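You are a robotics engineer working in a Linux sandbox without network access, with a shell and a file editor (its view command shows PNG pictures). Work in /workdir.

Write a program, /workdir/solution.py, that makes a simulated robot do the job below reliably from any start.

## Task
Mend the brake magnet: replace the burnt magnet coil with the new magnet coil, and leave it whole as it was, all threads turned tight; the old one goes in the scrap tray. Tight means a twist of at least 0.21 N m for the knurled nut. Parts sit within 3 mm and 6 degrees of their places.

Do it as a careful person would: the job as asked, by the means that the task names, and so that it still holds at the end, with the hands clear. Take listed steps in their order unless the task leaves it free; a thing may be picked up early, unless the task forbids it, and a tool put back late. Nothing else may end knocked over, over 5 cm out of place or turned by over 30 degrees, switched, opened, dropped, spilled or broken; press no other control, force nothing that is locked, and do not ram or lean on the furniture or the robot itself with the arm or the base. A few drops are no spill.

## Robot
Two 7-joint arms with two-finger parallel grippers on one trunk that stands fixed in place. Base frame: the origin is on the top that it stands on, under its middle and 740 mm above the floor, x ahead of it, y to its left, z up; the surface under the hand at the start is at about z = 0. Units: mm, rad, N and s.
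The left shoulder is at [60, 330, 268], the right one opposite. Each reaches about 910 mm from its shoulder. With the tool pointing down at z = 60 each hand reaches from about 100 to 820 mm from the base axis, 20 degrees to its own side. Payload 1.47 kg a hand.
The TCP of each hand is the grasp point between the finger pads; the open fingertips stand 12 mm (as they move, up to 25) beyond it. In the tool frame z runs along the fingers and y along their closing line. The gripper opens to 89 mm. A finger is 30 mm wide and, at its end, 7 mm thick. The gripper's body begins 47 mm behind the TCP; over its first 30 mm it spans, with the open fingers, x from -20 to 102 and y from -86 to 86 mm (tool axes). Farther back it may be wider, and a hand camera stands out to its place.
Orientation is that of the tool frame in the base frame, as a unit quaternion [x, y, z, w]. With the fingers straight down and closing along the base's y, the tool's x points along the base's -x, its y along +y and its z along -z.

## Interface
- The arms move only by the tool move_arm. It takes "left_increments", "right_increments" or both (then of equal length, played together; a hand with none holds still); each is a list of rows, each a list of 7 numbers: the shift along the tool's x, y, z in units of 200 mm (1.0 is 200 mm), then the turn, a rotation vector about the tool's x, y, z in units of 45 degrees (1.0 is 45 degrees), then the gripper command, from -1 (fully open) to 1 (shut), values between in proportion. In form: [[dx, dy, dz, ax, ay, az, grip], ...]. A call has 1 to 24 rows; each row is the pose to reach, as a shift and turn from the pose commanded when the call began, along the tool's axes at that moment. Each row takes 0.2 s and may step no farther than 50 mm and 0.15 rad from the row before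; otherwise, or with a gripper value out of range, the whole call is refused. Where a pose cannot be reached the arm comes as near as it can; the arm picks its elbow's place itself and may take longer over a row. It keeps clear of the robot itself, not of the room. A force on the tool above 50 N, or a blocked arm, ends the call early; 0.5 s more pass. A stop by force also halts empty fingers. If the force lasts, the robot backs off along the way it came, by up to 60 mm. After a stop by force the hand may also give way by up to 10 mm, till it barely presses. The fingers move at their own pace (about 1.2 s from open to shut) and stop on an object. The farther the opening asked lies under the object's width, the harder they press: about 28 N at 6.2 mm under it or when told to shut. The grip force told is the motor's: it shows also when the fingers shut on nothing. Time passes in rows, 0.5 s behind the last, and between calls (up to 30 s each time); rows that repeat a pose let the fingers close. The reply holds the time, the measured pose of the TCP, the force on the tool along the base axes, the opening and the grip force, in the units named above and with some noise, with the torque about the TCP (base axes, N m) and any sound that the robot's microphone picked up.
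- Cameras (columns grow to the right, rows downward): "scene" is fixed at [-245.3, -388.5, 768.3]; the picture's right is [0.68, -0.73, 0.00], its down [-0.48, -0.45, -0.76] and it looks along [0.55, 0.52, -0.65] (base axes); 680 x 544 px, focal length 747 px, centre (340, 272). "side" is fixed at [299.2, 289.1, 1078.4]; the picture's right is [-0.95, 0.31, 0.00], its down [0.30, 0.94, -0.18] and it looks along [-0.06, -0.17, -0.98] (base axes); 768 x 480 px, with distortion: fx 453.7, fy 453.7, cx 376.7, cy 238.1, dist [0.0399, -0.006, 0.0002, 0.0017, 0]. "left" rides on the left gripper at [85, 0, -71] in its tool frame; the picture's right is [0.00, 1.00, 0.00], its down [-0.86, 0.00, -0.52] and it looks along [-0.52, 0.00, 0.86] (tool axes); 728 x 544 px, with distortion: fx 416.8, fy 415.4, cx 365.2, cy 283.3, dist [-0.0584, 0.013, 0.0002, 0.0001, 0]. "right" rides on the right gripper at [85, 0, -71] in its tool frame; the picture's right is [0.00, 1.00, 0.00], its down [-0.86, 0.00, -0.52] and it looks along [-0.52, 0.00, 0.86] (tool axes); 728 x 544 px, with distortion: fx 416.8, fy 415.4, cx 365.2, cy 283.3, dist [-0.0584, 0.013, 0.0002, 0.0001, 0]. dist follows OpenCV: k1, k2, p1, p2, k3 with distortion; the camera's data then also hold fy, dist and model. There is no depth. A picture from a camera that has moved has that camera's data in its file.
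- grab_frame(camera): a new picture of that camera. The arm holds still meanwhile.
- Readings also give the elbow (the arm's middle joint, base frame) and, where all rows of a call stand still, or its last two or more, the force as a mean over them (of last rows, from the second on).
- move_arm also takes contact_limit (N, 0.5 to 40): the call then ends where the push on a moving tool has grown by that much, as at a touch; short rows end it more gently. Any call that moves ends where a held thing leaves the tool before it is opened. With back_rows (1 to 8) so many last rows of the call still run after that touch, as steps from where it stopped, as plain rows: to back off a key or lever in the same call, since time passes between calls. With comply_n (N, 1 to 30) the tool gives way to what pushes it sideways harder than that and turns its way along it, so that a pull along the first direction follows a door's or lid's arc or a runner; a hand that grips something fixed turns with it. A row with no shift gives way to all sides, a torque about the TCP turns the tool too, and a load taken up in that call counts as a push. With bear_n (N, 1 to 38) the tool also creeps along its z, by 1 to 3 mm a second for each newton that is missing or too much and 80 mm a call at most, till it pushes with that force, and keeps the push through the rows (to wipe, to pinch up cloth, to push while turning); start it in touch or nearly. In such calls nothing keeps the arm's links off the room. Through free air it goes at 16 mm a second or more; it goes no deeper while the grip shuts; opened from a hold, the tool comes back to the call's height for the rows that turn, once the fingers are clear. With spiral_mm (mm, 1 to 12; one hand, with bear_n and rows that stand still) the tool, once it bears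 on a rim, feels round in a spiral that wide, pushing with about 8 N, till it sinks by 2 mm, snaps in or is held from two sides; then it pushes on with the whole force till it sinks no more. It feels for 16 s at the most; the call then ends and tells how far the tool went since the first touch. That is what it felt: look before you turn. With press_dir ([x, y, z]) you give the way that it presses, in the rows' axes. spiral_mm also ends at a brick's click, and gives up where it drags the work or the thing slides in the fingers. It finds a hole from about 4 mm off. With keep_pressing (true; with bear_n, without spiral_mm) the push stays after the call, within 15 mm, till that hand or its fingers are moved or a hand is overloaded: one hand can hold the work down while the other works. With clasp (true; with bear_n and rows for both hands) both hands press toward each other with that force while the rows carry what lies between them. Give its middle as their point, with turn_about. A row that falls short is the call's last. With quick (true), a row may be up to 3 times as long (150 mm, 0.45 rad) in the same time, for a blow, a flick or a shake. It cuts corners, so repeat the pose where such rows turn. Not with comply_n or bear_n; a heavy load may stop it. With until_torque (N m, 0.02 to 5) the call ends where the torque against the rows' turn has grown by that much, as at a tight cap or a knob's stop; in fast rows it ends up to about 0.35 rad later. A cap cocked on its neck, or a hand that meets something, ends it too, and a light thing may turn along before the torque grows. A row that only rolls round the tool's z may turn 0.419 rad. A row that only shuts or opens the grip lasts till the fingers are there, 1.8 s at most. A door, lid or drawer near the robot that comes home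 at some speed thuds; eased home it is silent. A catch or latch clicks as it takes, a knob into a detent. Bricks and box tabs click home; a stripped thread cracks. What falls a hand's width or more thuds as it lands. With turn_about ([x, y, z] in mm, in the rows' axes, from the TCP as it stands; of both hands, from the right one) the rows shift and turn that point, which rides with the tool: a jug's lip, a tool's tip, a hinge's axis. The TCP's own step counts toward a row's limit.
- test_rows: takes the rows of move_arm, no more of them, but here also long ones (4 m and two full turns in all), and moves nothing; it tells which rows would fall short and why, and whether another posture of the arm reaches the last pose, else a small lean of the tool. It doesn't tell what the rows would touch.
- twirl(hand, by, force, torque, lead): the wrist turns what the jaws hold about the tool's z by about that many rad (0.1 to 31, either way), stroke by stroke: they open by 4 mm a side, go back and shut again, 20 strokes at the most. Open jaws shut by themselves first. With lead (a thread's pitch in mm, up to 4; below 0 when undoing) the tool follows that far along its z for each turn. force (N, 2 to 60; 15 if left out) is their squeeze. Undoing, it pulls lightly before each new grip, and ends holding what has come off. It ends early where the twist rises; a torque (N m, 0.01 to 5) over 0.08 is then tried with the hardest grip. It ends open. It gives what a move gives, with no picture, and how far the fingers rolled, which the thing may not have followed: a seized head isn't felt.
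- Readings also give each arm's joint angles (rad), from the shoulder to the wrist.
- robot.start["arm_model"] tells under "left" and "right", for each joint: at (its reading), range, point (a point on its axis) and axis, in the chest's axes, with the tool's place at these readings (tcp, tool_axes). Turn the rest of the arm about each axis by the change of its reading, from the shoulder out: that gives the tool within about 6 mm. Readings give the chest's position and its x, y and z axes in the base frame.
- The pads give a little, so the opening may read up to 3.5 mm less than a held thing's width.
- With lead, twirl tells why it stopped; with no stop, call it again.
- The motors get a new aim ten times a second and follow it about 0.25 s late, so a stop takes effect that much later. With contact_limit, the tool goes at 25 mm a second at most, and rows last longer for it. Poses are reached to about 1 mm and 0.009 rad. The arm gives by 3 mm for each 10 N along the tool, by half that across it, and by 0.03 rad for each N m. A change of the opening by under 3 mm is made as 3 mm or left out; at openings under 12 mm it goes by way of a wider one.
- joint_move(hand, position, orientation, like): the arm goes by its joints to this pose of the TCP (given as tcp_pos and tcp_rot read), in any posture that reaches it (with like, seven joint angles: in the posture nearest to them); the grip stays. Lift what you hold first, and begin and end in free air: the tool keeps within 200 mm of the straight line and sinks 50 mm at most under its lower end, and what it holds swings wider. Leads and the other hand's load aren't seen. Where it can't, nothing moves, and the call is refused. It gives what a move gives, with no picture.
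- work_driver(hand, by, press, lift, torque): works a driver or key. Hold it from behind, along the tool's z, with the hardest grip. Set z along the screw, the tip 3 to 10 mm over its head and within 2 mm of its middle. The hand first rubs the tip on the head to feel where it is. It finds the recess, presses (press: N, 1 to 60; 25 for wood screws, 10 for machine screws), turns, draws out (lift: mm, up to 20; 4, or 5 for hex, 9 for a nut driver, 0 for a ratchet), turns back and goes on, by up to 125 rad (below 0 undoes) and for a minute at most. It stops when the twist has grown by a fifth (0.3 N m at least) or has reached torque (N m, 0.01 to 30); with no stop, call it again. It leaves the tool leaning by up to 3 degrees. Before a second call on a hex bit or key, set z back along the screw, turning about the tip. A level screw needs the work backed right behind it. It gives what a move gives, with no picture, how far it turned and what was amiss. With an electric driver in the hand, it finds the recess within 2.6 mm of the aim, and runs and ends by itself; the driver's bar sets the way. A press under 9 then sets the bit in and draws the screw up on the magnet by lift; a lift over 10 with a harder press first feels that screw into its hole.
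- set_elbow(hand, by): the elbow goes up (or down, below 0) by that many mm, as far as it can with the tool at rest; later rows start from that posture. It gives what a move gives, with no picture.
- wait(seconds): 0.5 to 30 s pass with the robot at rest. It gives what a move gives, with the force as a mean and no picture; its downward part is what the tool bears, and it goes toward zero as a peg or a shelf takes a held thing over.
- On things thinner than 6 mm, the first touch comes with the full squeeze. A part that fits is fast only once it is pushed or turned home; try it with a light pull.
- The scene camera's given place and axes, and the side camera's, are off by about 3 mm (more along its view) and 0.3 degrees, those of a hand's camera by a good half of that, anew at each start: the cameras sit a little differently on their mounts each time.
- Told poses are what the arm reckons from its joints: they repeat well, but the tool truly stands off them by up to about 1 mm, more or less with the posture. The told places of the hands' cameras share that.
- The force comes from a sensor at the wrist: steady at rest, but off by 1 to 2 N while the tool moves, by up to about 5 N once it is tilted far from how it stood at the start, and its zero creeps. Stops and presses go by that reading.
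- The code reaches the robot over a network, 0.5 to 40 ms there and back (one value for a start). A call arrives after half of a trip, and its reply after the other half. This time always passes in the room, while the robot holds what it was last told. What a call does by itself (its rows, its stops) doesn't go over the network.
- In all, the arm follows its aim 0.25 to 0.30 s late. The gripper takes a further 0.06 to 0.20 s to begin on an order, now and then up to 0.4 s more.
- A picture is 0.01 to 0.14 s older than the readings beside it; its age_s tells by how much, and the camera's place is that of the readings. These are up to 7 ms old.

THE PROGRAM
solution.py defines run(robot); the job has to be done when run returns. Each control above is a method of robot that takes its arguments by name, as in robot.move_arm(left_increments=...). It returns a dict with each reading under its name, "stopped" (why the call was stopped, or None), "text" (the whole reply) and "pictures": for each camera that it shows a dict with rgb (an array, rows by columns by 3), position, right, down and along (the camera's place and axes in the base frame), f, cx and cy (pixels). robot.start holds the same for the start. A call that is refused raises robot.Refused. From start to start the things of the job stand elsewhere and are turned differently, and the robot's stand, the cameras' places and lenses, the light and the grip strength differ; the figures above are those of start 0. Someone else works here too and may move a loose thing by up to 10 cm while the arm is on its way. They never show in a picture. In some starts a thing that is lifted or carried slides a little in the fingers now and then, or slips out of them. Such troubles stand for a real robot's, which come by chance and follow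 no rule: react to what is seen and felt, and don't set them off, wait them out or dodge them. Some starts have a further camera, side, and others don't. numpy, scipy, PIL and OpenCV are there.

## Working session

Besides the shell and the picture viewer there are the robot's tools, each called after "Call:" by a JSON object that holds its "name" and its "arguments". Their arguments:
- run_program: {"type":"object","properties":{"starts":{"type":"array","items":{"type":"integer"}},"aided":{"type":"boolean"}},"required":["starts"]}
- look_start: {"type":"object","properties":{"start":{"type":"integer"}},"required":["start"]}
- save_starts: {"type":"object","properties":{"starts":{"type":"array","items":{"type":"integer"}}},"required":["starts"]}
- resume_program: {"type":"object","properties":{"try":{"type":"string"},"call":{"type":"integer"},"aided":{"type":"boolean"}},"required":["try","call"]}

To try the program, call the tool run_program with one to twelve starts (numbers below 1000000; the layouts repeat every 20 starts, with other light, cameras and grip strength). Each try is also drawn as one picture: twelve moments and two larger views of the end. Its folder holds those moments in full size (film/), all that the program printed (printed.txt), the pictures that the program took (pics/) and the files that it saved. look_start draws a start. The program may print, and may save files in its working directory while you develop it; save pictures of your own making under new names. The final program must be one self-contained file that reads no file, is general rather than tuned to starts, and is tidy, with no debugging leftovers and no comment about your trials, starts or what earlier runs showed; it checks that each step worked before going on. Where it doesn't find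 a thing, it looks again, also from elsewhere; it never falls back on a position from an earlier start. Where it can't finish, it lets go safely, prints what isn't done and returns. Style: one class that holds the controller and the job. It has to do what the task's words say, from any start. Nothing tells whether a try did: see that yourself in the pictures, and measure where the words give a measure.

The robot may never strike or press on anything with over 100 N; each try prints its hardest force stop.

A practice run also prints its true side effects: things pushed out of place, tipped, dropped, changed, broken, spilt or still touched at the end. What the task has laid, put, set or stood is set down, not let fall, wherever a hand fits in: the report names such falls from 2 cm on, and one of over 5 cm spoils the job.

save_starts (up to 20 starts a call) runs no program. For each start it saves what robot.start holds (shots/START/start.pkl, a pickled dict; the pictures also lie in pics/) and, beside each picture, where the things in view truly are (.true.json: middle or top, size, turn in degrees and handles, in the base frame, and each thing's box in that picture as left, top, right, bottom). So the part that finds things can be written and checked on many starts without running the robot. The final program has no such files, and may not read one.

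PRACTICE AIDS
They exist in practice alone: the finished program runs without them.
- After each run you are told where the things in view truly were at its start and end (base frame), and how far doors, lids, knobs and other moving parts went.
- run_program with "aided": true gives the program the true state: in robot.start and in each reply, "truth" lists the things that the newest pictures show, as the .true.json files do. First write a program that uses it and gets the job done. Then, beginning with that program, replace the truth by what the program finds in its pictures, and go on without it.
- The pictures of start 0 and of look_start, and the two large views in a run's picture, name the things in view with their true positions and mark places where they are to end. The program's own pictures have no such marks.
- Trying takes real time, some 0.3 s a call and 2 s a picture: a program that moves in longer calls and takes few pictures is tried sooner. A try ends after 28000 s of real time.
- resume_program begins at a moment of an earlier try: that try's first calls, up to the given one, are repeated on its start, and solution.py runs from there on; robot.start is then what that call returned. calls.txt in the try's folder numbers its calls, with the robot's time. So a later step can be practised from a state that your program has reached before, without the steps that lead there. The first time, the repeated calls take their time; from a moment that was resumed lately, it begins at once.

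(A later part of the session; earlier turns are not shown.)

```bash
cd /workdir && cat src/c_motion.py
```

```text
    # ------------------------------------------------------------------ moving

    @property
    def arm(self):
        return self.arms[self.hand]

    def reading(self, name):
        return np.array(self.reply[f"{self.hand}_{name}"], float)

    def tcp(self):
        matrix = pose(*self.reading("tcp_pos"))
        matrix[:3, :3] = Rotation.from_quat(self.reading("tcp_rot")).as_matrix()
        return matrix

    def rows(self, poses, openings):
        """The argument of move_arm or test_rows that leads through these poses."""
        units = np.repeat([200.0, np.pi / 4], 3)
        rows = [np.r_[twist_of(inv(self.arm.aim) @ target) / units, 1 - 2 * opening / OPEN].round(6).tolist()
                for target, opening in zip(poses, openings)]
        return {f"{self.hand}_increments": rows}

    def play(self, poses, openings=None, **options):
        """One call of move_arm; tells whether a touch or a twist that was asked for ended it."""
        arm = self.arm
        openings = openings or [arm.opening] * len(poses)
        self.reply = self.robot.move_arm(**self.rows(poses, openings), **options)
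        arm.opening = openings[-1]
        stopped = self.reply["stopped"] or ""
        if "row's line" in stopped:
            way = poses[-1][:3, 3] - arm.aim[:3, 3]
            share = (self.tcp() - arm.aim)[:3, 3] @ way / max(way @ way, 1e-6)
            arm.aim = pose(*share * way) @ arm.aim
        elif "bear_n" in options:
            arm.aim = pose(z=-0.3 * max(0.0, self.reading("contact_force")[2])) @ self.tcp()
        else:
            arm.aim = self.tcp() if stopped else poses[-1]
        if self.load and ("left the tool" in stopped or self.reading("width") < self.load.width - 5):
            part, self.load = self.load.part, None
            self.lose(part, arm.aim, "slipped out of the fingers")
        if "passed its limit" in stopped or "blocked" in stopped:
            raise Setback("the hand met something")
        return bool(stopped)

    def lose(self, part, near, why):
        """Give up what is known of a thing's pose, and with it the step in hand."""
        self.where[part.name], self.lost_near[part.name] = None, near[:2, 3]
        raise Setback(f"the {part.name} {why}")

    def jaws(self, opening):
        """Bring the fingers to an opening (0 is the full squeeze); returns their measured width."""
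        self.play([self.arm.aim], [min(opening, OPEN)])
        return float(self.reading("width"))

    def polar(self, target, near=0.0):
        """A tool pose as radius and bearing from the shoulder, height, wrist spin and tilt."""
        offset = target[:2, 3] - self.arm.shoulder
        bearing, yaw = angle_of(offset), angle_of(target[:, 1]) + 90
        tilt = twist_of(inv(pose(yaw=yaw, roll=180)) @ target)[3:]
        return np.r_[norm(offset), bearing, target[2, 3], near + wrapped(yaw - bearing - near), tilt]

    def from_polar(self, radius, bearing, height, spin, *tilt):
        x, y = self.arm.shoulder + radius * pose(yaw=bearing)[:2, 0]
        return pose(x, y, height, bearing + spin, roll=180) @ screw(np.r_[0, 0, 0, tilt or (0, 0, 0)])

    def route(self, goals, step, turn):
        """Poses through the goals, on arcs round the shoulder and within the wrist's range."""
        poses = []
        here = self.polar(self.arm.aim, self.arm.side * np.degrees(self.reading("joint angles")[6]))
        for goal in goals:
            there = self.polar(goal)
            change = there - here
            length = norm([change[0], np.radians(change[1]) * max(here[0], there[0]), change[2]])
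            angle = np.radians(abs(change[1] + change[3])) + 1.1 * norm(change[4:])
            count = int(np.ceil(max(length / step, angle / turn, 1e-3)))
            poses += [self.from_polar(*here + change * number / count) for number in range(1, count + 1)]
            here = there
        return poses

    def waypoints(self, goal):
        """Up, over all that stands on the way, and down to the goal, unless it is just a short step."""
        here = self.arm.aim
        if norm(goal[:2, 3] - here[:2, 3]) < 12 and norm(twist_of(inv(here) @ goal)[3:]) < 0.2:
            return [goal]
        body = self.hand_points(self.arm.opening)
        if self.load:
            half = self.load.part.size / 2
            body = np.vstack([body, moved(self.load.held, lattice(-half, half, 15))])
        points = np.vstack([moved(at_height(tool, 0.0), body) for tool in self.route([goal], 25.0, 0.25)])
        level = np.clip(np.max(self.tops(points) + 13 - points[:, 2]), HOVER, HIGH)
        return [at_height(end, level) for end in (here, goal) if end[2, 3] < level - 3] + [goal]

    def reachable(self, goal, *further):
        if max(abs(self.polar(target)[3]) for target in (goal, *further)) > 170:
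            return False
        poses = self.route(self.waypoints(goal) + list(further), 150.0, 0.7)
        try:
            text = self.robot.test_rows(**self.rows(poses, [self.arm.opening] * len(poses)))["text"]
        except self.robot.Refused:
            return False
        return "fall short" not in text

    def follow(self, goals):
        poses = self.route(goals, 30.0 if self.load else 42.0, 0.135)
        for first in range(0, len(poses), 20):
            self.play(poses[first:first + 20])

    def travel(self, goal):
        """Go through free air. What the arm then reads keeps the commanded pose in step."""
        for _ in range(3):
            self.follow(self.waypoints(goal))
            gap = twist_of(inv(goal) @ self.tcp())
            if norm(gap[:3]) < 3 and norm(gap[3:]) < 0.03:
                self.arm.aim = goal @ screw(0.25 * gap)
                return
            self.arm.aim = self.tcp()
        raise Setback("the arm did not get where it was sent")

    def slide(self, goal, step, **options):
        """Go straight to a goal of like orientation; tells whether a touch ended the move."""
        start = self.arm.aim
        change = twist_of(inv(start) @ goal)
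        count = int(max(norm(change[:3]) / step, norm(change[3:]) / 0.1)) + 1
        poses = [start @ screw(change * number / count) for number in range(1, count + 1)]
        return any(self.play(poses[first:first + 24], **options) for first in range(0, count, 24))

    def lower(self, goal, limit, step=2.0, beyond=5.0):
        """Go down, a little beyond the goal, till something bears; returns the height left over it."""
        height = self.tcp()[2, 3] - goal[2, 3]
        for _ in range(6):
            touched = self.slide(pose(z=-beyond) @ goal, step, contact_limit=limit)
            before, height = height, self.tcp()[2, 3] - goal[2, 3]
            if not touched or height < 2.0 or before - height < 0.7:
                break
        return height

    def rise_to(self, height):
        if self.arm.aim[2, 3] < height - 1:
            self.slide(at_height(self.arm.aim, height), 20.0)

    def swing_to(self, bearing):
        """Take the empty hand to this bearing, high over the table and with the elbow straight up."""
        self.rise_to(HIGH + 20)
        goal = self.from_polar(380.0, bearing, HIGH + 30, 0.0)
        try:
            self.reply = self.robot.joint_move(
                hand=self.hand, position=goal[:3, 3].tolist(),
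                orientation=Rotation.from_matrix(goal[:3, :3]).as_quat().tolist(),
                like=[np.radians(bearing), -0.4, 0.0, 2.0, 0.0, 1.5, 0.0])
            self.arm.aim = self.tcp()
        except self.robot.Refused:
            self.travel(goal)

    def use(self, hand):
        """Work with this hand from now on, in a good posture; the other is put out of its way."""
        changed = hand != self.hand
        if changed:
            self.swing_to(70.0 * self.arm.side)
            self.hand = hand
        if changed or abs(self.reading("joint angles")[2]) > 1.2:
            self.swing_to(-45.0 * self.arm.side)

    # ------------------------------------------------------------------ room to move

    def boxes(self, without=None):
        """(pose, low corner, high corner) of everything whose place is known."""
        boxes = [] if self.magnet is None else [(self.magnet, *np.array(box, float)) for box in CORE]
        for part in PARTS:
            where, half = self.where[part.name], part.size / 2
            if where is None or part is without:
                continue
            if part is TRAY:
                for wall in np.diag(part.size - 3)[:2]:
                    boxes += [(where, wall - half, half), (where, -half, half - wall)]
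            else:
                boxes.append((where, -half, half))
        return boxes

    def gaps(self, points, without=None):
        """How far each point is from the nearest known thing."""
        gaps = np.full(points.shape[:-1], np.inf)
        for where, low, high in self.boxes(without):
            local = moved(inv(where), points)
            gaps = np.minimum(gaps, norm(local - np.clip(local, low, high), axis=-1))
        return gaps

    def from_bases(self, points):
        """How far each point is from the axis of the nearest of the robot's feet."""
        bases = [arm.shoulder for arm in self.arms.values()] + [(0, 0)]
        return np.min([norm(points[..., :2] - base, axis=-1) for base in bases], axis=0)

    def map_room(self, view):
        """Mark the air through which a view sees bare table.

        Whatever is left, and is joined to the table away from the known things, counts as strange.
        """
        unknown = ~self.open_air
        self.open_air[unknown] = self.shows(view, "table", AIR[unknown])
        outside = (self.from_bases(AIR[:, :, 0]) > 130) & (AIR[:, :, 0, 0] > 100)
        layer = self.gaps(AIR[:, :, 0]) > 25
        for level in range(AIR.shape[2] - 1):
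            layer = ndimage.maximum_filter(layer, 3 if level % 2 else 1) & outside & ~self.open_air[:, :, level]
            self.strange[:, :, level] = layer

    @staticmethod
    def cells_of(points):
        """The indices into AIR of these points."""
        index = np.round((points - AIR[0, 0, 0]) / CELL).astype(int)
        return tuple(np.clip(index, 0, np.array(AIR.shape[:3]) - 1).T)

    def tops(self, points):
        """How high anything, known or strange, may stand near each point."""
        skyline = (self.strange * (AIR[..., 2] + CELL / 2)).max(2)
        tops = ndimage.maximum_filter(skyline, 5)[self.cells_of(points)[:2]]
        for where, low, high in self.boxes():
            corners = moved(where, lattice(low, high, 1e3))
            near = np.all(((points > corners.min(0) - 15) & (points < corners.max(0) + 15))[:, :2], axis=1)
            tops[near] = np.maximum(tops[near], corners[:, 2].max())
        return tops

    @staticmethod
    def finger_reach(opening):
        """How far the fingertips stand beyond the TCP."""
        return np.interp(opening, (30, 57, 75, OPEN), (25, 22, 21, 13))

    def hand_points(self, opening):
        """Points that fill the fingers, the gripper, its camera and the wrist, in the tool frame."""
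        pad = opening / 2
        finger = np.vstack([lattice((-15, pad, 8), (15, pad + 8, self.finger_reach(opening)), 8),
                            lattice((-15, pad, -8), (15, pad + 15, 8), 8),
                            lattice((-18, pad, -47), (18, pad + 40, -15), 11)])
        return np.vstack([finger, finger * (1, -1, 1), lattice((-22, -75, -77), (22, 75, -47), 11),
                          lattice((22, -28, -100), (106, 28, -47), 11),
                          lattice((-42, -55, -160), (42, 55, -77), 14),
                          lattice((-45, -45, -260), (45, 45, -180), 30)])

    def crowding(self, tool, opening, part):
        """How doubtful it is that the hand fits in at this pose: 0 if it does, infinite if not."""
        hand = self.hand_points(opening)
        points = np.vstack([moved(tool @ pose(z=-back), hand) for back in (0, 30, 70, 120)])
        gap = self.gaps(points[points[:, 2] < 200], part).min(initial=np.inf)
        if gap < 1.0 or np.any(points[:, 2] < 0.0):
            return np.inf
        unseen = np.mean([self.strange[self.cells_of(points + side)].sum() for side in lattice((-7, -7, 0), (7, 7, 0), 14)])
        return min(unseen / 10, 6.0) + unseen / 200 + max(0.0, 6.0 - gap)

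    def parking_places(self, part):
        """Places for a part on bare table where the right hand can take it again, best first."""
        free = self.open_air[:, :, 0] & ~self.strange[:, :, :8].any(2)
        room = CELL * ndimage.distance_transform_edt(free).ravel()
        cells = AIR[:, :, 0].reshape(-1, 3)
        room = np.minimum(room, self.gaps(cells, part) - 10) - norm(part.size[:2]) / 2
        reach = norm(cells[:, :2] - self.arms["right"].shoulder, axis=1)
        cost = norm(cells[:, :2] - self.arm.aim[:2, 3], axis=1) - 3 * np.minimum(room, 55)
        cost[(room < 10) | (self.from_bases(cells) < 230) | (reach > 620) | (cells[:, 0] < 140)] = np.inf
        while np.isfinite(cost.min()):
            x, y, _ = spot = cells[np.argmin(cost)]
            cost[norm(cells - spot, axis=1) < 35] = np.inf
            yield x, y
```

```bash
cd /workdir && cat src/d_find.py
```

```text
    # ------------------------------------------------------------------ finding things

    def picture(self, camera=None):
        camera = camera or self.hand
        view = self.read_picture(self.robot.grab_frame(camera=camera)["pictures"][camera], camera)
        self.map_room(view)
        return view

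    def survey(self):
        """Views of the whole work area, from the hand and from the fixed cameras."""
        self.jaws(self.arm.opening if self.load else OPEN)
        views = []
        for x, y, yaw in SURVEY:
            station = pose(x, -self.arm.side * y, HIGH, -self.arm.side * yaw, roll=180)
            if self.reachable(station):
                self.travel(station)
                views.append(self.picture())
        return views + [self.picture(camera) for camera in self.camera_error if camera not in self.arms]

    def look_from(self, place, spin, height, shift):
        """A view of a place from one side; None if the hand can't get there."""
        tool = pose(*place, height, angle_of(place - self.arm.shoulder) + spin, roll=180) @ pose(x=shift)
        if self.crowding(tool, self.arm.opening, None) > 0.5 or not self.reachable(tool):
            return None
        self.travel(tool)
        return self.picture()

    def look_at(self, place, height, shift=0.0):
        """A view of a place from the handiest side; None if there is none."""
        spins = [self.polar(self.arm.aim)[3], 0, 60, -60, 120, -120, 160, -160]
        views = (self.look_from(place, spin, *offset) for offset in ((height, shift), (HIGH, 60), (HIGH, 150))
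                 for spin in spins)
        return next((view for view in views if view), None)

    def look_round(self, place):
        """Views of a place from all sides that the hand can get to."""
        self.jaws(OPEN)
        views = [self.look_from(place, spin, 230.0, 70.0) or self.look_from(place, spin, 300.0, 20.0)
                 for spin in np.arange(-150, 151, 60) * (-1 if self.polar(self.arm.aim)[3] > 0 else 1)]
        return [view for view in views if view]

    def measure(self, views, face, guess, spread):
        """Fit a face to the views: its pose, and how well its edges and colour agree (0 if not)."""
        where, quality = self.fit(views, [(face, np.eye(4))], guess, spread)
        area = moved(where, np.c_[face.area, np.full(len(face.area), face.top)])
        colour = np.mean([self.shows(view, face.colour, area).mean() for view in views])
        return where, quality if quality > 0.3 and colour > 0.45 else 0.0

    def matches(self, views, part, height, near=None, radius=140.0):
        """Where the views seem to show a level part with its middle at this height, likeliest first."""
        low, high = WORK_AREA if near is None else (near - radius, near + radius)
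        found = [(*match, view) for view in views for match in self.detect(view, part.face, pose(z=height), low, high)]
        return sorted(found, key=lambda match: -match[0])

    def spot(self, views, part, near=None):
        """The pose of a thing that lies flat with bare table round it, in the best of these views."""
        rim = part.face.points[:, :2] + 15 * part.face.normals[:, :2]
        for score, guess, view in self.matches(views, part, part.size[2] / 2, near)[:4]:
            if score > (0.35 if part is TRAY else 0.5):
                where, quality = self.measure([view], part.face, guess, (5, 5, 0.01, 1e-4, 1e-4, 0.1))
                around = moved(at_height(where, 0.0), np.c_[rim, np.zeros(len(rim))])
                if quality and self.shows(view, "table", around).mean() > 0.15:
                    return where
        return None

    def likely_places(self, views, part, near):
        """Up to three points, clear of the known things, where the views agree on a part's colour."""
        cells = lattice((*near - 150, 4), (*near + 150, 160), 6).reshape(51, 51, 27, 3)
        votes = np.mean([self.shows(view, part.face.colour, cells) for view in views], axis=0) ** 4
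        votes = ndimage.gaussian_filter(votes * (self.gaps(cells) > 2), part.size.min() / 18, mode="constant")
        for _ in range(3):
            if votes.max() > 0.02:
                place = cells.reshape(-1, 3)[np.argmax(votes)]
                votes[norm(cells - place, axis=-1) < 0.4 * part.size.max()] = 0
                yield place

    def facing(self, views, where):
        """The views that have the top of a thing at this pose in sight, the squarest first."""
        eyes = [moved(inv(where), self.camera_pose(view)[:3, 3]) for view in views]
        ranked = sorted(zip(views, [eye[2] / norm(eye) for eye in eyes]), key=lambda pair: -pair[1])
        return [view for view, square in ranked if square > 0.25 and self.project(view, where[:3, 3])[1]]

    def make_out(self, views, part, near):
        """The pose of a part that lies near this place in whatever way, or None."""
        half = np.full(2, 0.3 * part.size.max() + 10)
        slants = [pose(yaw=yaw, pitch=tilt) for tilt, count in ((0, 1), (22, 6), (45, 10), (68, 14), (90, 16))
                  for yaw in np.arange(count) * 360 / count]
        found = [match[:2] for match in self.matches(views, part, part.size[2] / 2, near)[:2]]
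        for place in self.likely_places(views, part, near):
            frames = [pose(*place) @ slant for slant in slants]
            found += sorted((match for frame in frames for view in self.facing(views, frame)[:2]
                             for match in self.detect(view, part.face, frame, -half, half)),
                            key=lambda match: -match[0])[:4]
        best, best_quality = None, 0.0
        for _, where in found:
            for _ in range(2):
                showing = self.facing(views, where)[:4]
                quality = 0.0
                if len(showing) > 1:
                    where, quality = self.measure(showing, part.face, where, (8, 8, 8, 0.25, 0.25, 0.2))
            print("   candidate", twist_of(where), where[:3, 2], quality)  #DEV
            if quality > best_quality:
                best, best_quality = where, quality
        if best is not None and best[2, 2] > 0.99 and abs(best[2, 3] - part.size[2] / 2) < 3:
            best = pose(*best[:2, 3], part.size[2] / 2, angle_of(best[:, 0]))
        return best

    def search(self, part):
        """Look for a thing where it was lost, then all over the table, then from the other hand."""
        print(f"looking for the {part.name}")
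        near = self.lost_near[part.name]
        for hand in (self.hand,) if self.load else (self.hand, "right", "left"):
            self.use(hand)
            if part is TRAY:
                yield self.spot(self.survey(), part)
                continue
            yield self.make_out(self.look_round(near), part, near)
            views = self.survey()
            yield self.spot(views, part)
            for place in [*self.likely_places(views, part, near), self.magnet[:3, 3]]:
                yield self.make_out(self.look_round(place[:2]), part, place[:2])

    def locate(self, part):
        """The pose of a thing that is not in the hand; it is looked for if it was lost."""
        if self.where[part.name] is None:
            self.where[part.name] = next((where for where in self.search(part) if where is not None), None)
            print("   found", None if self.where[part.name] is None else self.where[part.name][:3, 2:].T)  #DEV
        if self.where[part.name] is None:
            raise RuntimeError(f"the {part.name} was not found")
        return self.where[part.name]

    def find_everything(self):
        self.hand = "left"
        for hand in ("right", "left", "right"):
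            self.use(hand)
            views = self.survey()
            for part in (NEW, TRAY):
                if self.where[part.name] is None:
                    self.where[part.name] = self.spot(views, part)
            if self.magnet is None:
                guesses = [guess for _, guess, _ in self.matches(views, NUT, NUT.seat)[:6]]
                self.use("right")
                any(self.gauge_magnet(guess[:2, 3]) for guess in guesses)
            missing = [part.name for part in (NUT, NEW, TRAY) if self.where[part.name] is None]
            if not missing:
                return
        raise RuntimeError("not found: " + ", ".join(missing))

    def gauge_magnet(self, place):
        """Measure the magnet, and with it the hand camera's mounting, from several sides."""
        faces = [(part.face, pose(z=part.seat)) for part in (NUT, BAR)]
        spread = (5, 5, 0.15, 1e-3, 1e-3, 0.1)
        view = self.look_at(place, 230.0)
        nuts = self.matches([view], NUT, NUT.seat, place, 40.0) if view else []
        bars = self.matches([view], BAR, BAR.seat, nuts[0][1][:2, 3], 6.0) if nuts else []
        if not bars:
            return False
        magnet, quality = self.fit([view], faces, pose(z=-BAR.seat) @ bars[0][1], spread)
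        if quality < 0.3:
            return False
        for spin in (-10, -35, 15, -60, 40):
            self.sweep = angle_of(magnet[:2, 3] - self.arm.shoulder) + spin
            stations = [pose(*magnet[:2, 3], 160, self.sweep + share * STROKE, roll=180) for share in (0.5, 0, -0.5)]
            if self.reachable(*stations, at_height(stations[-1], NUT.seat + NUT_GRIP)):
                break
        views = [view]
        for station in stations:
            self.travel(station)
            views.append(self.picture())
        magnet, quality = self.fit(views, faces, pose(*magnet[:2, 3], 0, angle_of(magnet[:, 0])), spread, calibrate=True)
        if quality < 0.4:
            self.camera_error[self.hand] = np.zeros(6)
            return False
        self.magnet = pose(*magnet[:3, 3], angle_of(magnet[:, 0]))
        for part in (NUT, BAR, OLD):
            self.where[part.name] = self.seat_of(part)
        return True

    def seat_of(self, part):
        return self.magnet @ pose(z=part.seat)

    def holding(self, part):
        return self.load is not None and self.load.part is part

    def on_stud(self, part, rise):
        """Whether a part sits square on the magnet, at most so high over its seat."""
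        if self.holding(part):
            return False
        where = inv(self.seat_of(part)) @ self.locate(part)
        square = where[2, 2] > 0.995 and (part is NUT or abs(where[0, 0]) > 0.995)
        return square and norm(where[:2, 3]) < 2.5 and -3 < where[2, 3] < rise

    def on_table(self, part):
        """Whether a part lies flat on the table."""
        return not self.holding(part) and abs(self.locate(part)[2, 3] - part.size[2] / 2) < 0.5
```

```bash
cd /workdir && cat src/e_handle.py
```

```text
    # ------------------------------------------------------------------ taking and placing

    def grips(self, part, where):
        """The ways to grip a part at this pose, each with the tool's pose in the part's frame.

        A proper grip is one with which the part can be put on the magnet.
        """
        turns = range(0, 360, 30 if part is NUT else 180 if part is BAR else 90)
        sides = [(pose(yaw=turn), part is NUT or turn % 180 == 0, part.size[1 - turn % 180 // 90]) for turn in turns]
        faces = [(pose(roll=roll), False, part.size[2]) for roll in (90, -90)]
        for (jaws, square, width), lean in product(sides + faces, range(0, 360, 15)):
            grip = jaws @ pose(pitch=lean, roll=180)
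            slant = tilt_of(where @ grip)
            if slant > 40:
                continue
            reach = self.finger_reach(width)
            tips = moved(where @ grip, lattice((-15, -width / 2 - 9, 0), (15, width / 2 + 9, 0), 1e3))
            deepest = (tips[:, 2].min() - where[2, 3] + underside(part, where) - 1.0) / np.cos(np.radians(slant))
            for shift, depth in product((0, 30, -30) if part is BAR else (0,), (5.5, 1.0, -3.0)):
                if depth <= deepest:
                    proper = square and lean == 0 and shift == 0 and depth > 5
                    awkward = 4 * (not proper) + abs(shift) / 30 + (4 + depth / 4 if jaws[2, 1] else 1 - depth / 5.5)
                    yield Record(part=part, grip=pose(shift) @ grip @ pose(z=depth - reach), width=width,
                                 proper=proper, cost=awkward + slant / 15)

    @staticmethod
    def backed_off(tool):
        """The pose from which the tool comes in along its own axis."""
        return tool @ pose(z=-np.clip((tool[2, 3] - HOVER) / tool[2, 2], 30, 150))

    def choose_grip(self, part, hands):
        """The handiest grip that fits in and is in reach, changing hands if need be."""
        where = self.where[part.name]
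        options = list(self.grips(part, where))
        for option in options:
            option.cost += self.crowding(where @ option.grip, option.width + 14, part)
        for hand in hands:
            if norm(where[:2, 3] - self.arms[hand].shoulder) > 780:
                continue
            self.use(hand)
            options.sort(key=lambda option: option.cost + abs(self.polar(where @ option.grip)[3]) / 180)
            for option in options[:40]:
                tool = where @ option.grip
                if np.isfinite(option.cost) and self.reachable(self.backed_off(tool), tool):
                    option.proper &= hand == "right"
                    print("   grip", hand, twist_of(option.grip), option.width, option.proper, option.cost)  #DEV
                    return option
        self.lose(part, where, "is out of both hands' reach")

    def approach(self, part, hands):
        """Bring a hand over a part, and see that it is still there; returns the grip to use."""
        for _ in range(4):
            planned = self.locate(part)
            load = self.choose_grip(part, hands)
            self.jaws(load.width + 14)
            self.travel(self.backed_off(planned @ load.grip))
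            if not self.on_table(part) or self.gaps(planned[:3, 3], part) < 35:
                return load
            where = self.spot([self.picture()], part, planned[:2, 3])
            if where is None:
                self.lose(part, planned, "is not where it was")
            turn = angle_of((inv(where) @ planned)[:, 0])
            self.where[part.name] = where = where @ pose(yaw=turn if part is NUT else 180 * round(turn / 180))
            if distance(planned, where) < 8:
                self.travel(self.backed_off(where @ load.grip))
                return load
        raise Setback(f"the {part.name} did not stay in one place")

    def pick(self, part, hands=("right", "left")):
        """Take a part from where it is and lift it clear."""
        load = self.approach(part, hands)
        where = self.where[part.name]
        tool = where @ load.grip
        met = self.slide(tool, 6.0, contact_limit=7) and self.slide(tool, 3.0, contact_limit=7)
        if not met and load.proper and distance(where, self.seat_of(part)) < 1e-6:
            self.learn_bias(part, inv(self.tcp()) @ where)
        if met or not -9 < self.jaws(0) - load.width < 4:
            self.jaws(load.width + 14)
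            self.slide(self.backed_off(tool), 20.0)
            self.lose(part, where, "was missed")
        load.proper &= abs(self.reading("width") - load.width) < 2
        load.width = float(self.reading("width"))
        load.held = inv(load.grip)
        load.held[[0, 2], 3] = moved(inv(self.tcp()), where[:3, 3])[[0, 2]]
        self.load, self.where[part.name] = load, None
        self.slide(self.backed_off(tool), 14.0)

    def see_in_hand(self, part, expected):
        """The pose in the tool frame at which the camera sees a part between the fingers, or None."""
        view, tool = self.picture(), self.tcp()
        frame = tool @ pose(*expected[:3, 3])
        faces = [(part.face, inv(frame) @ tool @ expected)]
        starts = [pose(x, 0, z, pitch=pitch) for x, z, pitch in
                  ((0, 0, 0), (6, 0, 0), (-6, 0, 0), (0, 7, 0), (0, 0, 9), (0, 0, -9))]
        fits = [self.fit([view], faces, frame @ start, (3, 1, 2, 3e-3, 0.05, 5e-3)) for start in starts]
        where, quality = max(fits, key=lambda fit: fit[1] - distance(frame, fit[0]) / 150)
        print("   in hand", part.name, twist_of(inv(frame) @ where) * np.repeat([1, 57.3], 3), round(quality, 2))  #DEV
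        return inv(tool) @ where @ faces[0][1] if quality > 0.35 else None

    def learn_bias(self, part, held):
        """Note how the camera misjudges a part that still sits in its place, between open fingers."""
        if (self.hand, part.seat) not in self.bias:
            seen = self.see_in_hand(part, held)
            if seen is not None and distance(held, seen) < 6:
                self.bias[self.hand, part.seat] = held @ inv(seen)

    def regauge(self):
        """See how the load lies in the fingers now; tells whether it could be made out."""
        load = self.load
        if load.held[2, 2] > -0.8:
            return False
        bias = self.bias.get((self.hand, load.part.seat), np.eye(4))
        seen = self.see_in_hand(load.part, inv(bias) @ load.held)
        if seen is not None:
            load.held = bias @ seen
        print("   held", load.held[:3, 3], load.held[:3, 2])  #DEV
        return seen is not None

    def tool_for(self, where):
        """The tool pose that has the load at this pose."""
        return where @ inv(self.load.held)

    def turn_to(self, where):
        """How far the hand has to turn to have the load at this pose, in rad."""
        return norm(twist_of(inv(self.arm.aim) @ self.tool_for(where))[3:])

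    def let_go(self, where):
        load, self.load = self.load, None
        self.jaws(load.width + 14)
        self.where[load.part.name] = where
        self.slide(self.backed_off(self.arm.aim), 25.0)

    def set_down(self, where):
        """Lower the load till it stands at this pose, and let go; False if it met something else."""
        part = self.load.part
        self.travel(pose(z=55) @ self.tool_for(where))
        self.regauge()
        goal = self.tool_for(where)
        self.travel(pose(z=55) @ goal)
        if self.lower(pose(z=14) @ goal, 4.0, step=5.0, beyond=0.0) > 3 or self.lower(goal, 3.0, beyond=12.0) > 12:
            self.slide(pose(z=55) @ goal, 10.0)
            return False
        self.let_go(where)
        if abs(where[2, 2]) < 0.999:
            self.where[part.name], self.lost_near[part.name] = None, where[:2, 3]
        elif where[2, 2] < 0:
            self.where[part.name] = where @ pose(roll=180)
        return True

    def fits_at(self, where):
        """Whether the hand has the room and the reach to put its load at this pose."""
        tool = self.tool_for(where)
        return (self.crowding(pose(z=1.5) @ tool, self.load.width + 14, self.load.part) < 2
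                and self.reachable(pose(z=55) @ tool, tool, self.backed_off(tool)))

    def stances(self, flat):
        """Orientations in which the load may be let go, best first.

        With flat, it is level, or as near to that as the hand can lean, so that it settles on
        its face; otherwise it rests on whichever side is lowest.
        """
        held = pose(roll=180) @ pose(*-self.load.held[:3, 3]) @ self.load.held
        axes = held[:3, 2:3].T if flat else held[:3, :3].T
        slants = 0, 15, 30, 40 if self.load.part in (OLD, NEW) else 54, 90
        for slant, axis in product(slants, sorted([*axes, *-axes], key=lambda axis: -axis[2])):
            lean = max(0.0, np.degrees(np.arccos(min(axis[2], 1.0))) - slant)
            if lean <= 62:
                hinge = np.cross(axis, (0, 0, 1))
                yield screw(np.r_[0, 0, 0, np.radians(lean) * hinge / max(norm(hinge), 1e-9)]) @ held

    def park(self):
        """Set the load down on a free piece of the table."""
        part = self.load.part
        places = list(islice(self.parking_places(part), 8))
        for stance, (x, y) in product(list(self.stances(True)), places):
            options = [pose(x, y, underside(part, stance), yaw) @ stance for yaw in range(0, 360, 45)]
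            where = next((where for where in sorted(options, key=self.turn_to) if self.fits_at(where)), None)
            if where is not None and self.set_down(where):
                return
        raise RuntimeError(f"there is no free place for the {part.name}")

    def put_aside(self, part):
        if not self.on_table(part):
            if self.load is None:
                self.pick(part)
            self.park()
            self.locate(part)

    def fetch(self, part):
        """Have a part in the right hand, gripped so that it can go on the magnet."""
        for _ in range(6):
            if self.load is None:
                self.pick(part)
            if self.load.proper:
                return
            self.park()
        raise Setback(f"the {part.name} could not be gripped squarely")

    def bring_over_stud(self, part, yaws, height):
        """Hold a part this high over its seat, as it lies in the fingers; returns the seated pose."""
        self.fetch(part)
        seats = [self.seat_of(part) @ pose(yaw=yaw) for yaw in yaws]
        seat = min(seats, key=lambda where: abs(self.polar(self.tool_for(where))[3]))
        self.travel(at_height(self.tool_for(seat), HOVER + 5))
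        if not self.regauge() or tilt_of(self.load.held) > 10 or abs(self.load.held[0, 3]) > 10:
            self.load.proper = False
            raise Setback(f"the {part.name} has shifted in the fingers")
        self.travel(pose(z=height) @ self.tool_for(seat))
        return seat

    def feel_in(self, force, width):
        """Bear on the rim that the load stands on, and feel round till it sinks."""
        down = inv(self.arm.aim)[:3, :3] @ (0, 0, -1)
        self.play([self.arm.aim] * 3, bear_n=force, spiral_mm=width, press_dir=down.round(4).tolist())

    def put_on(self, part):
        """Lower the new coil on to the core, or the bar on to its dowels, and see that it is home."""
        if not self.on_stud(part, 2.0):
            seat = self.bring_over_stud(part, (0, 180), 62.0 if part is NEW else 36.0)
            goal = self.tool_for(seat)
            height = self.lower(goal, 6.0, step=3.0)
            for _ in range(2):
                if height > 2.5:
                    self.feel_in(10, 4)
                    height = self.lower(pose(*(self.arm.aim - goal)[:2, 3]) @ goal, 8.0, step=3.0)
            print("   left", height)  #DEV
            if height > 6.0:
                self.slide(self.backed_off(self.arm.aim), 10.0)
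                raise Setback(f"the {part.name} did not go home")
            self.let_go(self.seat_of(part))
            self.check_home(part)
        self.where[part.name] = self.seat_of(part)

    def check_home(self, part):
        seat = self.seat_of(part)
        where, quality = self.measure([self.picture()], part.face, seat, (0.6, 0.6, 3, 0.05, 0.05, 0.05))
        error = twist_of(inv(seat) @ where)
        print("   home", part.name, error.round(3), quality)  #DEV
        if not quality or norm(error[:3]) > 2.8 or norm(error[3:5]) > 0.07:
            self.lose(part, seat, "is not seated")

    def find_tray(self):
        """Look at the tray once more, as it may have been moved; returns the view."""
        place = self.locate(TRAY)[:2, 3]
        view = self.look_at(place, HOVER + 15, -35.0) if self.load else self.look_at(place, 250.0, 30.0)
        self.where[TRAY.name] = self.spot([view], TRAY, place) if view else None
        self.lost_near[TRAY.name] = place
        self.locate(TRAY)
        return view

    def place_in_tray(self):
        """A pose for the load in the tray that the hand can reach, or None."""
        tray = self.where[TRAY.name]
        stance = next(self.stances(False))
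        along = max(stance[:3, :3].T, key=lambda axis: abs(axis[0]))
        spots = [at_height(tray, 4 + underside(OLD, stance)) @ pose(x, y, 0, yaw - angle_of(along)) @ stance
                 for x, y in lattice((-36, -22), (36, 22), 18) for yaw in (0, 90, 180, 270)]

        def cost(where):
            cramped = max(0.0, 215 - self.polar(self.tool_for(where))[0])
            return norm((where - tray)[:2, 3]) + 20 * self.turn_to(where) + 2 * cramped

        return next((where for where in sorted(spots, key=cost) if self.fits_at(where)), None)

    def scrap_old_coil(self):
        """Stand the burnt coil in the tray. Where the right hand can't reach in, the left takes over."""
        for hands in ("right", "left"), ("left", "right"):
            if self.load is None:
                self.pick(OLD, hands)
            self.find_tray()
            where = self.place_in_tray()
            if where is not None:
                break
            self.park()
        if where is None or not self.set_down(where):
            raise Setback("the burnt coil did not get into the tray")
        view = self.find_tray()
        if view is None or abs(where[2, 2]) < 0.999 or not self.measure(
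                [view], OLD.face, self.where[OLD.name], (3, 3, 0.01, 1e-4, 1e-4, 0.1))[1]:
            self.where[OLD.name], self.lost_near[OLD.name] = None, where[:2, 3]
        offset = (inv(self.where[TRAY.name]) @ self.locate(OLD))[:3, 3]
        print("   in tray", offset)  #DEV
        if np.any(abs(offset) > (52, 37, 21)):
            raise Setback("the burnt coil is not in the tray")

    # ------------------------------------------------------------------ the nut

    def nut_rise(self):
        """How far the nut on the stud stands over its seat, as the camera sees it from above."""
        self.use("right")
        self.jaws(NUT.size[0] + 11)
        self.travel(self.backed_off(self.on_nut(-1, 0.0)))
        view, seat = self.picture(), self.seat_of(NUT)
        fits = [self.measure([view], NUT.face, pose(z=rise) @ seat, (0.05, 0.05, 4, 1e-3, 1e-3, 1e-3))
                for rise in (0, 5, 10)]
        where, quality = max(fits, key=lambda fit: fit[1])
        print("   rise", where[2, 3] - seat[2, 3], quality)  #DEV
        if not quality:
            self.lose(NUT, seat, "is not on the stud")
        return where[2, 3] - seat[2, 3]

    def on_nut(self, way, rise):
        """The tool pose from which a stroke begins; way is 1 to do the nut up, -1 to undo it."""
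        x, y, z = self.seat_of(NUT)[:3, 3]
        return pose(x, y, z + NUT_GRIP + max(rise, 0.0), self.sweep + way * STROKE / 2, roll=180)

    def rolls(self, way, count, lead=0.0):
        """Poses that roll the tool through one stroke while it follows a thread of this lead."""
        return [self.arm.aim @ pose(z=lead * angle / 360, yaw=angle)
                for angle in np.linspace(0, way * STROKE, count + 1)[1:]]

    def straddle_nut(self, start):
        """Bring the open fingers round the nut on the stud."""
        self.jaws(NUT.size[0] + 11)
        if norm((self.arm.aim - start)[:3, 3]) < 12:
            self.follow([start])
        else:
            self.travel(pose(z=20) @ start)
            if self.lower(start, 7.0, step=4.0, beyond=0.0) > 2:
                raise Setback("the fingers met something at the nut")

    def take_nut(self, way, rise):
        """Close the fingers on the nut on the stud, with a whole stroke ahead of them."""
        start, back = self.on_nut(way, rise), self.rolls(-way, 8)
        if distance(back[-1], start) < 0.6:
            self.play([self.arm.aim, *back, back[-1]], [NUT.size[0] + 11] * 9 + [0])
        else:
            self.straddle_nut(start)
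            self.jaws(0)
        if abs(self.reading("width") - NUT.size[0]) > 3:
            self.lose(NUT, start, "was missed")

    def thread_holds(self):
        """Pull lightly at the gripped nut. If it comes, the hand stays up with it."""
        rest = self.arm.aim
        self.play([pose(z=4) @ rest] * 3)
        holds = self.reading("contact_force")[2] < -3.5 and self.tcp()[2, 3] - rest[2, 3] < 2.8
        print("   pull", self.reading("contact_force")[2], self.tcp()[2, 3] - rest[2, 3])  #DEV
        if holds:
            self.play([rest])
        return holds

    def carry_nut(self):
        """Count the gripped nut as the hand's load, and lift it off the stud."""
        self.load = Record(part=NUT, width=NUT.size[0], held=pose(z=NUT_GRIP, roll=180), proper=True)
        self.where[NUT.name] = None
        self.slide(self.backed_off(self.arm.aim), 10.0)

    def unscrew_nut(self):
        if self.on_stud(NUT, 11.0):
            rise = self.nut_rise()
            if rise < 2.0:
                rise = 0.0
                self.straddle_nut(self.on_nut(1, rise))
                self.learn_bias(NUT, pose(*moved(inv(self.tcp()), self.seat_of(NUT)[:3, 3]), roll=180))
            for _ in range(26):
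                self.take_nut(-1, rise)
                self.play(self.rolls(-1, 8, PITCH))
                rise = min(rise + PITCH * STROKE / 360, 10.0)
                if rise > 5.0 and not self.thread_holds():
                    break
            else:
                raise Setback("the nut did not come off")
            self.carry_nut()
        self.put_aside(NUT)

    def set_nut_on_stud(self):
        """Lower the nut over the stud's end, down to the start of the thread, and let go."""
        start = self.on_nut(1, 0.0)
        seat = self.bring_over_stud(NUT, [angle_of((inv(self.magnet) @ start)[:, 0])], 22.0)
        goal = self.tool_for(seat)
        rise = self.lower(pose(z=7) @ goal, 3.0, beyond=3.0) + 7
        for _ in range(2):
            if rise > 9.8:
                self.feel_in(6, 4)
                rise = self.tcp()[2, 3] - goal[2, 3]
        print("   entered", rise)  #DEV
        if rise > 9.8:
            self.slide(self.backed_off(self.arm.aim), 10.0)
            raise Setback("the nut did not go on to the stud")
        self.let_go(pose(z=rise) @ self.seat_of(NUT))

    def catch_thread(self, rise):
        """Turn the nut on the stud, bearing lightly, till a pull shows that the thread has it."""
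        for _ in range(4):
            self.take_nut(1, rise)
            self.play(self.rolls(1, 16), bear_n=4)
            self.play([self.tcp()])
            if self.thread_holds():
                return
            self.lower(pose(z=-6) @ self.arm.aim, 3.0, beyond=0.0)
        self.play([pose(z=4) @ self.arm.aim])
        self.carry_nut()
        raise Setback("the thread did not take the nut")

    def screw_nut_on(self):
        if not self.on_stud(NUT, 11.0):
            self.set_nut_on_stud()
        rise = self.nut_rise()
        if rise > 5.0:
            self.catch_thread(rise)
            rise -= PITCH / 2
        for _ in range(int(max(rise, 0) / (PITCH * STROKE / 360)) + 5):
            self.take_nut(1, rise)
            if self.play(self.rolls(1, 8, PITCH), until_torque=0.15) and rise < 2.0:
                break
            rise -= PITCH * STROKE / 360
        twist = self.tighten()
        self.jaws(NUT.size[0] + 11)
        self.slide(self.backed_off(self.arm.aim), 20.0)
        self.where[NUT.name] = self.seat_of(NUT)
        if twist < TIGHT:
            raise Setback(f"the nut took a twist of only {twist:.2f} N m")
        self.check_home(NUT)
        print(f"the nut took a twist of {twist:.2f} N m")

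    def tighten(self):
        """Turn the seated nut on with the full grip; returns the greatest steady twist it took."""
        twist = 0.0
        for _ in range(3):
            self.jaws(NUT.size[0] + 11)
            idle = self.reading("wrist_torque")[2]
            self.take_nut(1, 0.0)
            self.play(self.rolls(1, 24)[:17], until_torque=0.45)
            for _ in range(10):
                twist = max(twist, self.reading("wrist_torque")[2] - idle)
                if twist > 1.3 * TIGHT:
                    return twist
                self.play([self.arm.aim @ pose(yaw=4)])
        return twist

    # ------------------------------------------------------------------ the job

    def attempt(self, step):
        """Do a step, taking it up again after each setback."""
        for again in range(10):
            try:
                if again:
                    self.stand_clear()
                return step()
            except Setback as setback:
                print(f"trying again: {setback}")
        raise RuntimeError("it went wrong too often")

    def stand_clear(self):
        if self.load is None:
            self.jaws(self.reading("width") + 14)
        self.rise_to(HOVER)

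    def run(self):
        steps = [("find the magnet, the new coil and the tray", self.find_everything),
                 ("take the nut off", self.unscrew_nut),
                 ("take the keeper bar off", lambda: self.put_aside(BAR)),
                 ("put the burnt coil in the scrap tray", self.scrap_old_coil),
                 ("put the new coil on the core", lambda: self.put_on(NEW)),
                 ("put the keeper bar back", lambda: self.put_on(BAR)),
                 ("screw the nut on tight", self.screw_nut_on)]
        try:
            while steps:
                self.attempt(steps[0][1])
                print(f"done: {steps.pop(0)[0]}")
        except (RuntimeError, self.robot.Refused) as trouble:
            print(f"stopped: {trouble}\nnot done: " + "; ".join(name for name, _ in steps))
        try:
            if self.load:
                self.park()
            self.stand_clear()
            self.rise_to(300.0)
        except (RuntimeError, Setback, self.robot.Refused) as trouble:
            print(f"could not draw the hand back: {trouble}")


def run(robot):
    MagnetRepair(robot).run()
```

```bash
cd /workdir && cat dev/mk.sh dev/ed.py dev/lg.sh dev/off.py dev/crop.py; ls dev runs | head -80
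```

```text
cd /workdir
cat src/a_head.py src/b_vision.py src/c_motion.py src/d_find.py src/e_handle.py > src/all.py
if [ "$1" = final ]; then grep -v '#DEV' src/all.py > solution.py; else cat src/all.py dev/trace.py $1 > solution.py; fi
python3 -c "import ast;ast.parse(open('solution.py').read())" && wc -l solution.py
import glob
def sub(a,b,n=1):
    hit=0
    for f in sorted(glob.glob('/workdir/src/[a-e]_*.py')):
        s=open(f).read()
        if a in s:
            hit+=s.count(a); open(f,'w').write(s.replace(a,b))
    if hit!=n: print('!! hits',hit,'for',a[:70])
# compact log
sed -e 's/stopped in row \([0-9]*\) ([a-z]* hand): /STOP\1 /' -e 's/; the commanded pose.*//' -e 's/the force on the tool changed by as much as was asked/touch/' -e "s/{'camera': '\([a-z]*\)'}/\1/" -e 's/, /,/g' -e 's/ g=[0-9.]*//' $1/trace.txt | sed -e "s/ stops so far[^N]*N//" | cut -c1-${2:-190}
import sys,glob,pickle,time,json
import numpy as np, cv2
from types import SimpleNamespace as NS
np.set_printoptions(precision=2,suppress=True,linewidth=200)
exec(''.join(open(f).read() for f in sorted(glob.glob('/workdir/src/[a-e]_*.py'))))
def fresh(s=0):
    m=MagnetRepair(NS(start=pickle.load(open(f'/workdir/shots/{s%20}/start.pkl','rb')))); return m
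M=fresh()
def P(path):
    d=json.load(open(path[:-4]+'.json')); d['rgb']=cv2.imread(path)[:,:,::-1]
    return M.read_picture(d,path[:-4].split('_')[-1])
def pics(run): return [p for p in sorted(glob.glob(f'/workdir/runs/{run}/pics/*.png')) if '/000_' not in p]
def S(T):
    e=Rotation.from_matrix(T[:3,:3]).as_euler('ZYX',degrees=True); return f'{T[:3,3]} {e}'
def draw(view,faces,T,sc=1,im=None):
    if im is None:
        im=cv2.cvtColor(view.image.astype(np.uint8),cv2.COLOR_RGB2BGR)
        if sc!=1: im=cv2.resize(im,None,fx=sc,fy=sc,interpolation=cv2.INTER_CUBIC)
    for f,m in faces:
        uv,_=M.project(view,moved(T@m,f.points))
        for u in uv: cv2.circle(im,tuple(((u+0.5)*sc-0.5).round().astype(int).tolist()),1,(0,0,255),-1)
    return im
I=np.eye(4)
exec(open('/workdir/dev/off.py').read())
run=sys.argv[1]; c=np.array(eval(sys.argv[2]),float); ns=[int(a) for a in sys.argv[3:]]
ps=[p for p in pics(run)]
ps.sort(key=lambda p:int(p.split('/')[-1].split('_')[0]))
log=[l for l in open(f'/workdir/runs/{run}/trace.txt') if ' pic ' in l]
num=[int(l.split()[0][1:]) for l in log]
out=[]
for n in ns:
    v=P(ps[num.index(n)]); u,_=M.project(v,c); im=v.image.astype(np.uint8)[:,:,::-1]
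    out.append(cv2.resize(cv2.getRectSubPix(im,(200,200),tuple(u.astype(float))),None,fx=1.5,fy=1.5,interpolation=cv2.INTER_CUBIC))
out+= [out[0]*0]*(-len(out)%6 if len(out)>6 else 0)
cv2.imwrite('/workdir/view/m.png',np.vstack([np.hstack(out[k:k+6]) for k in range(0,len(out),6)]))
dev:
base.py
base2.py
cam.py
col.py
crop.py
e1.py
e10.py
e2.py
e3.py
e4.py
e5.py
e6.py
e7.py
e8.py
e9.py
ed.py
grid.py
lg.sh
m1.py
m2.py
mk.sh
mont.py
off.py
summ.py
t1.py
t2.py
t3.py
t_grip.py
t_sky.py
trace.py
x_env.py

runs:
002_start0
003_start0
004_start0
005_start0
006_start0
007_start0
008_start0
009_start0
010_start0
011_start0
012_start0
013_start0
014_start1
014_start2
014_start3
014_start4
015_start8
016_start4
017_start0
017_start11
017_start12
017_start2
017_start4
017_start5
017_start6
017_start8
```

```bash
cd /workdir && ls runs/017_start12 runs/017_start12/pics | head -70; cat runs/017_start12/printed.txt | head -50
```

```text
runs/017_start12:
calls.txt
film
film.png
pics
printed.txt
solution.py
trace.txt

runs/017_start12/pics:
000_left.json
000_left.png
000_right.json
000_right.png
000_scene.json
000_scene.png
000_side.json
000_side.png
008_right.json
008_right.png
011_right.json
011_right.png
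015_right.json
015_right.png
018_right.json
018_right.png
022_right.json
022_right.png
025_right.json
025_right.png
029_right.json
029_right.png
030_scene.json
030_scene.png
031_side.json
031_side.png
035_right.json
035_right.png
038_right.json
038_right.png
041_right.json
041_right.png
043_right.json
043_right.png
050_right.json
050_right.png
056_right.json
056_right.png
107_right.json
107_right.png
118_right.json
118_right.png
124_right.json
124_right.png
135_right.json
135_right.png
141_right.json
141_right.png
144_right.json
144_right.png
158_left.json
158_left.png
166_left.json
166_left.png
169_left.json
169_left.png
184_right.json
184_right.png
192_right.json
192_right.png
trying again: the burnt coil did not get into the tray
trying again: the burnt coil slipped out of the fingers
trying again: the burnt coil did not get into the tray
trying again: the burnt coil slipped out of the fingers
trying again: the burnt coil was missed
Traceback (most recent call last):
  File "solution.py", line 1286, in run
    try: m.run()
         ~~~~~^^
  File "solution.py", line 1221, in run
    self.attempt(steps[0][1])
    ~~~~~~~~~~~~^^^^^^^^^^^^^
  File "solution.py", line 1201, in attempt
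    return step()
  File "solution.py", line 1030, in scrap_old_coil
    self.pick(OLD, hands)
    ~~~~~~~~~^^^^^^^^^^^^
  File "solution.py", line 832, in pick
    load = self.approach(part, hands)
  File "solution.py", line 814, in approach
    planned = self.locate(part)
  File "solution.py", line 691, in locate
    self.where[part.name] = next((where for where in self.search(part) if where is not None), None)
                            ~~~~^^^^^^^^^^^^^^^^^^^^^^^^^^^^^^^^^^^^^^^^^^^^^^^^^^^^^^^^^^^^^^^^^^^
  File "solution.py", line 691, in <genexpr>
    self.where[part.name] = next((where for where in self.search(part) if where is not None), None)
                                                     ~~~~~~~~~~~^^^^^^
  File "solution.py", line 682, in search
    yield self.make_out(self.look_round(near), part, near)
          ~~~~~~~~~~~~~^^^^^^^^^^^^^^^^^^^^^^^^^^^^^^^^^^^
  File "solution.py", line 654, in make_out
    for place in self.likely_places(views, part, near):
                 ~~~~~~~~~~~~~~~~~~^^^^^^^^^^^^^^^^^^^
  File "solution.py", line 633, in likely_places
    cells = lattice((*near - 150, 4), (*near + 150, 160), 6).reshape(51, 51, 27, 3)
ValueError: cannot reshape array of size 214812 into shape (51,51,27,3)
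```

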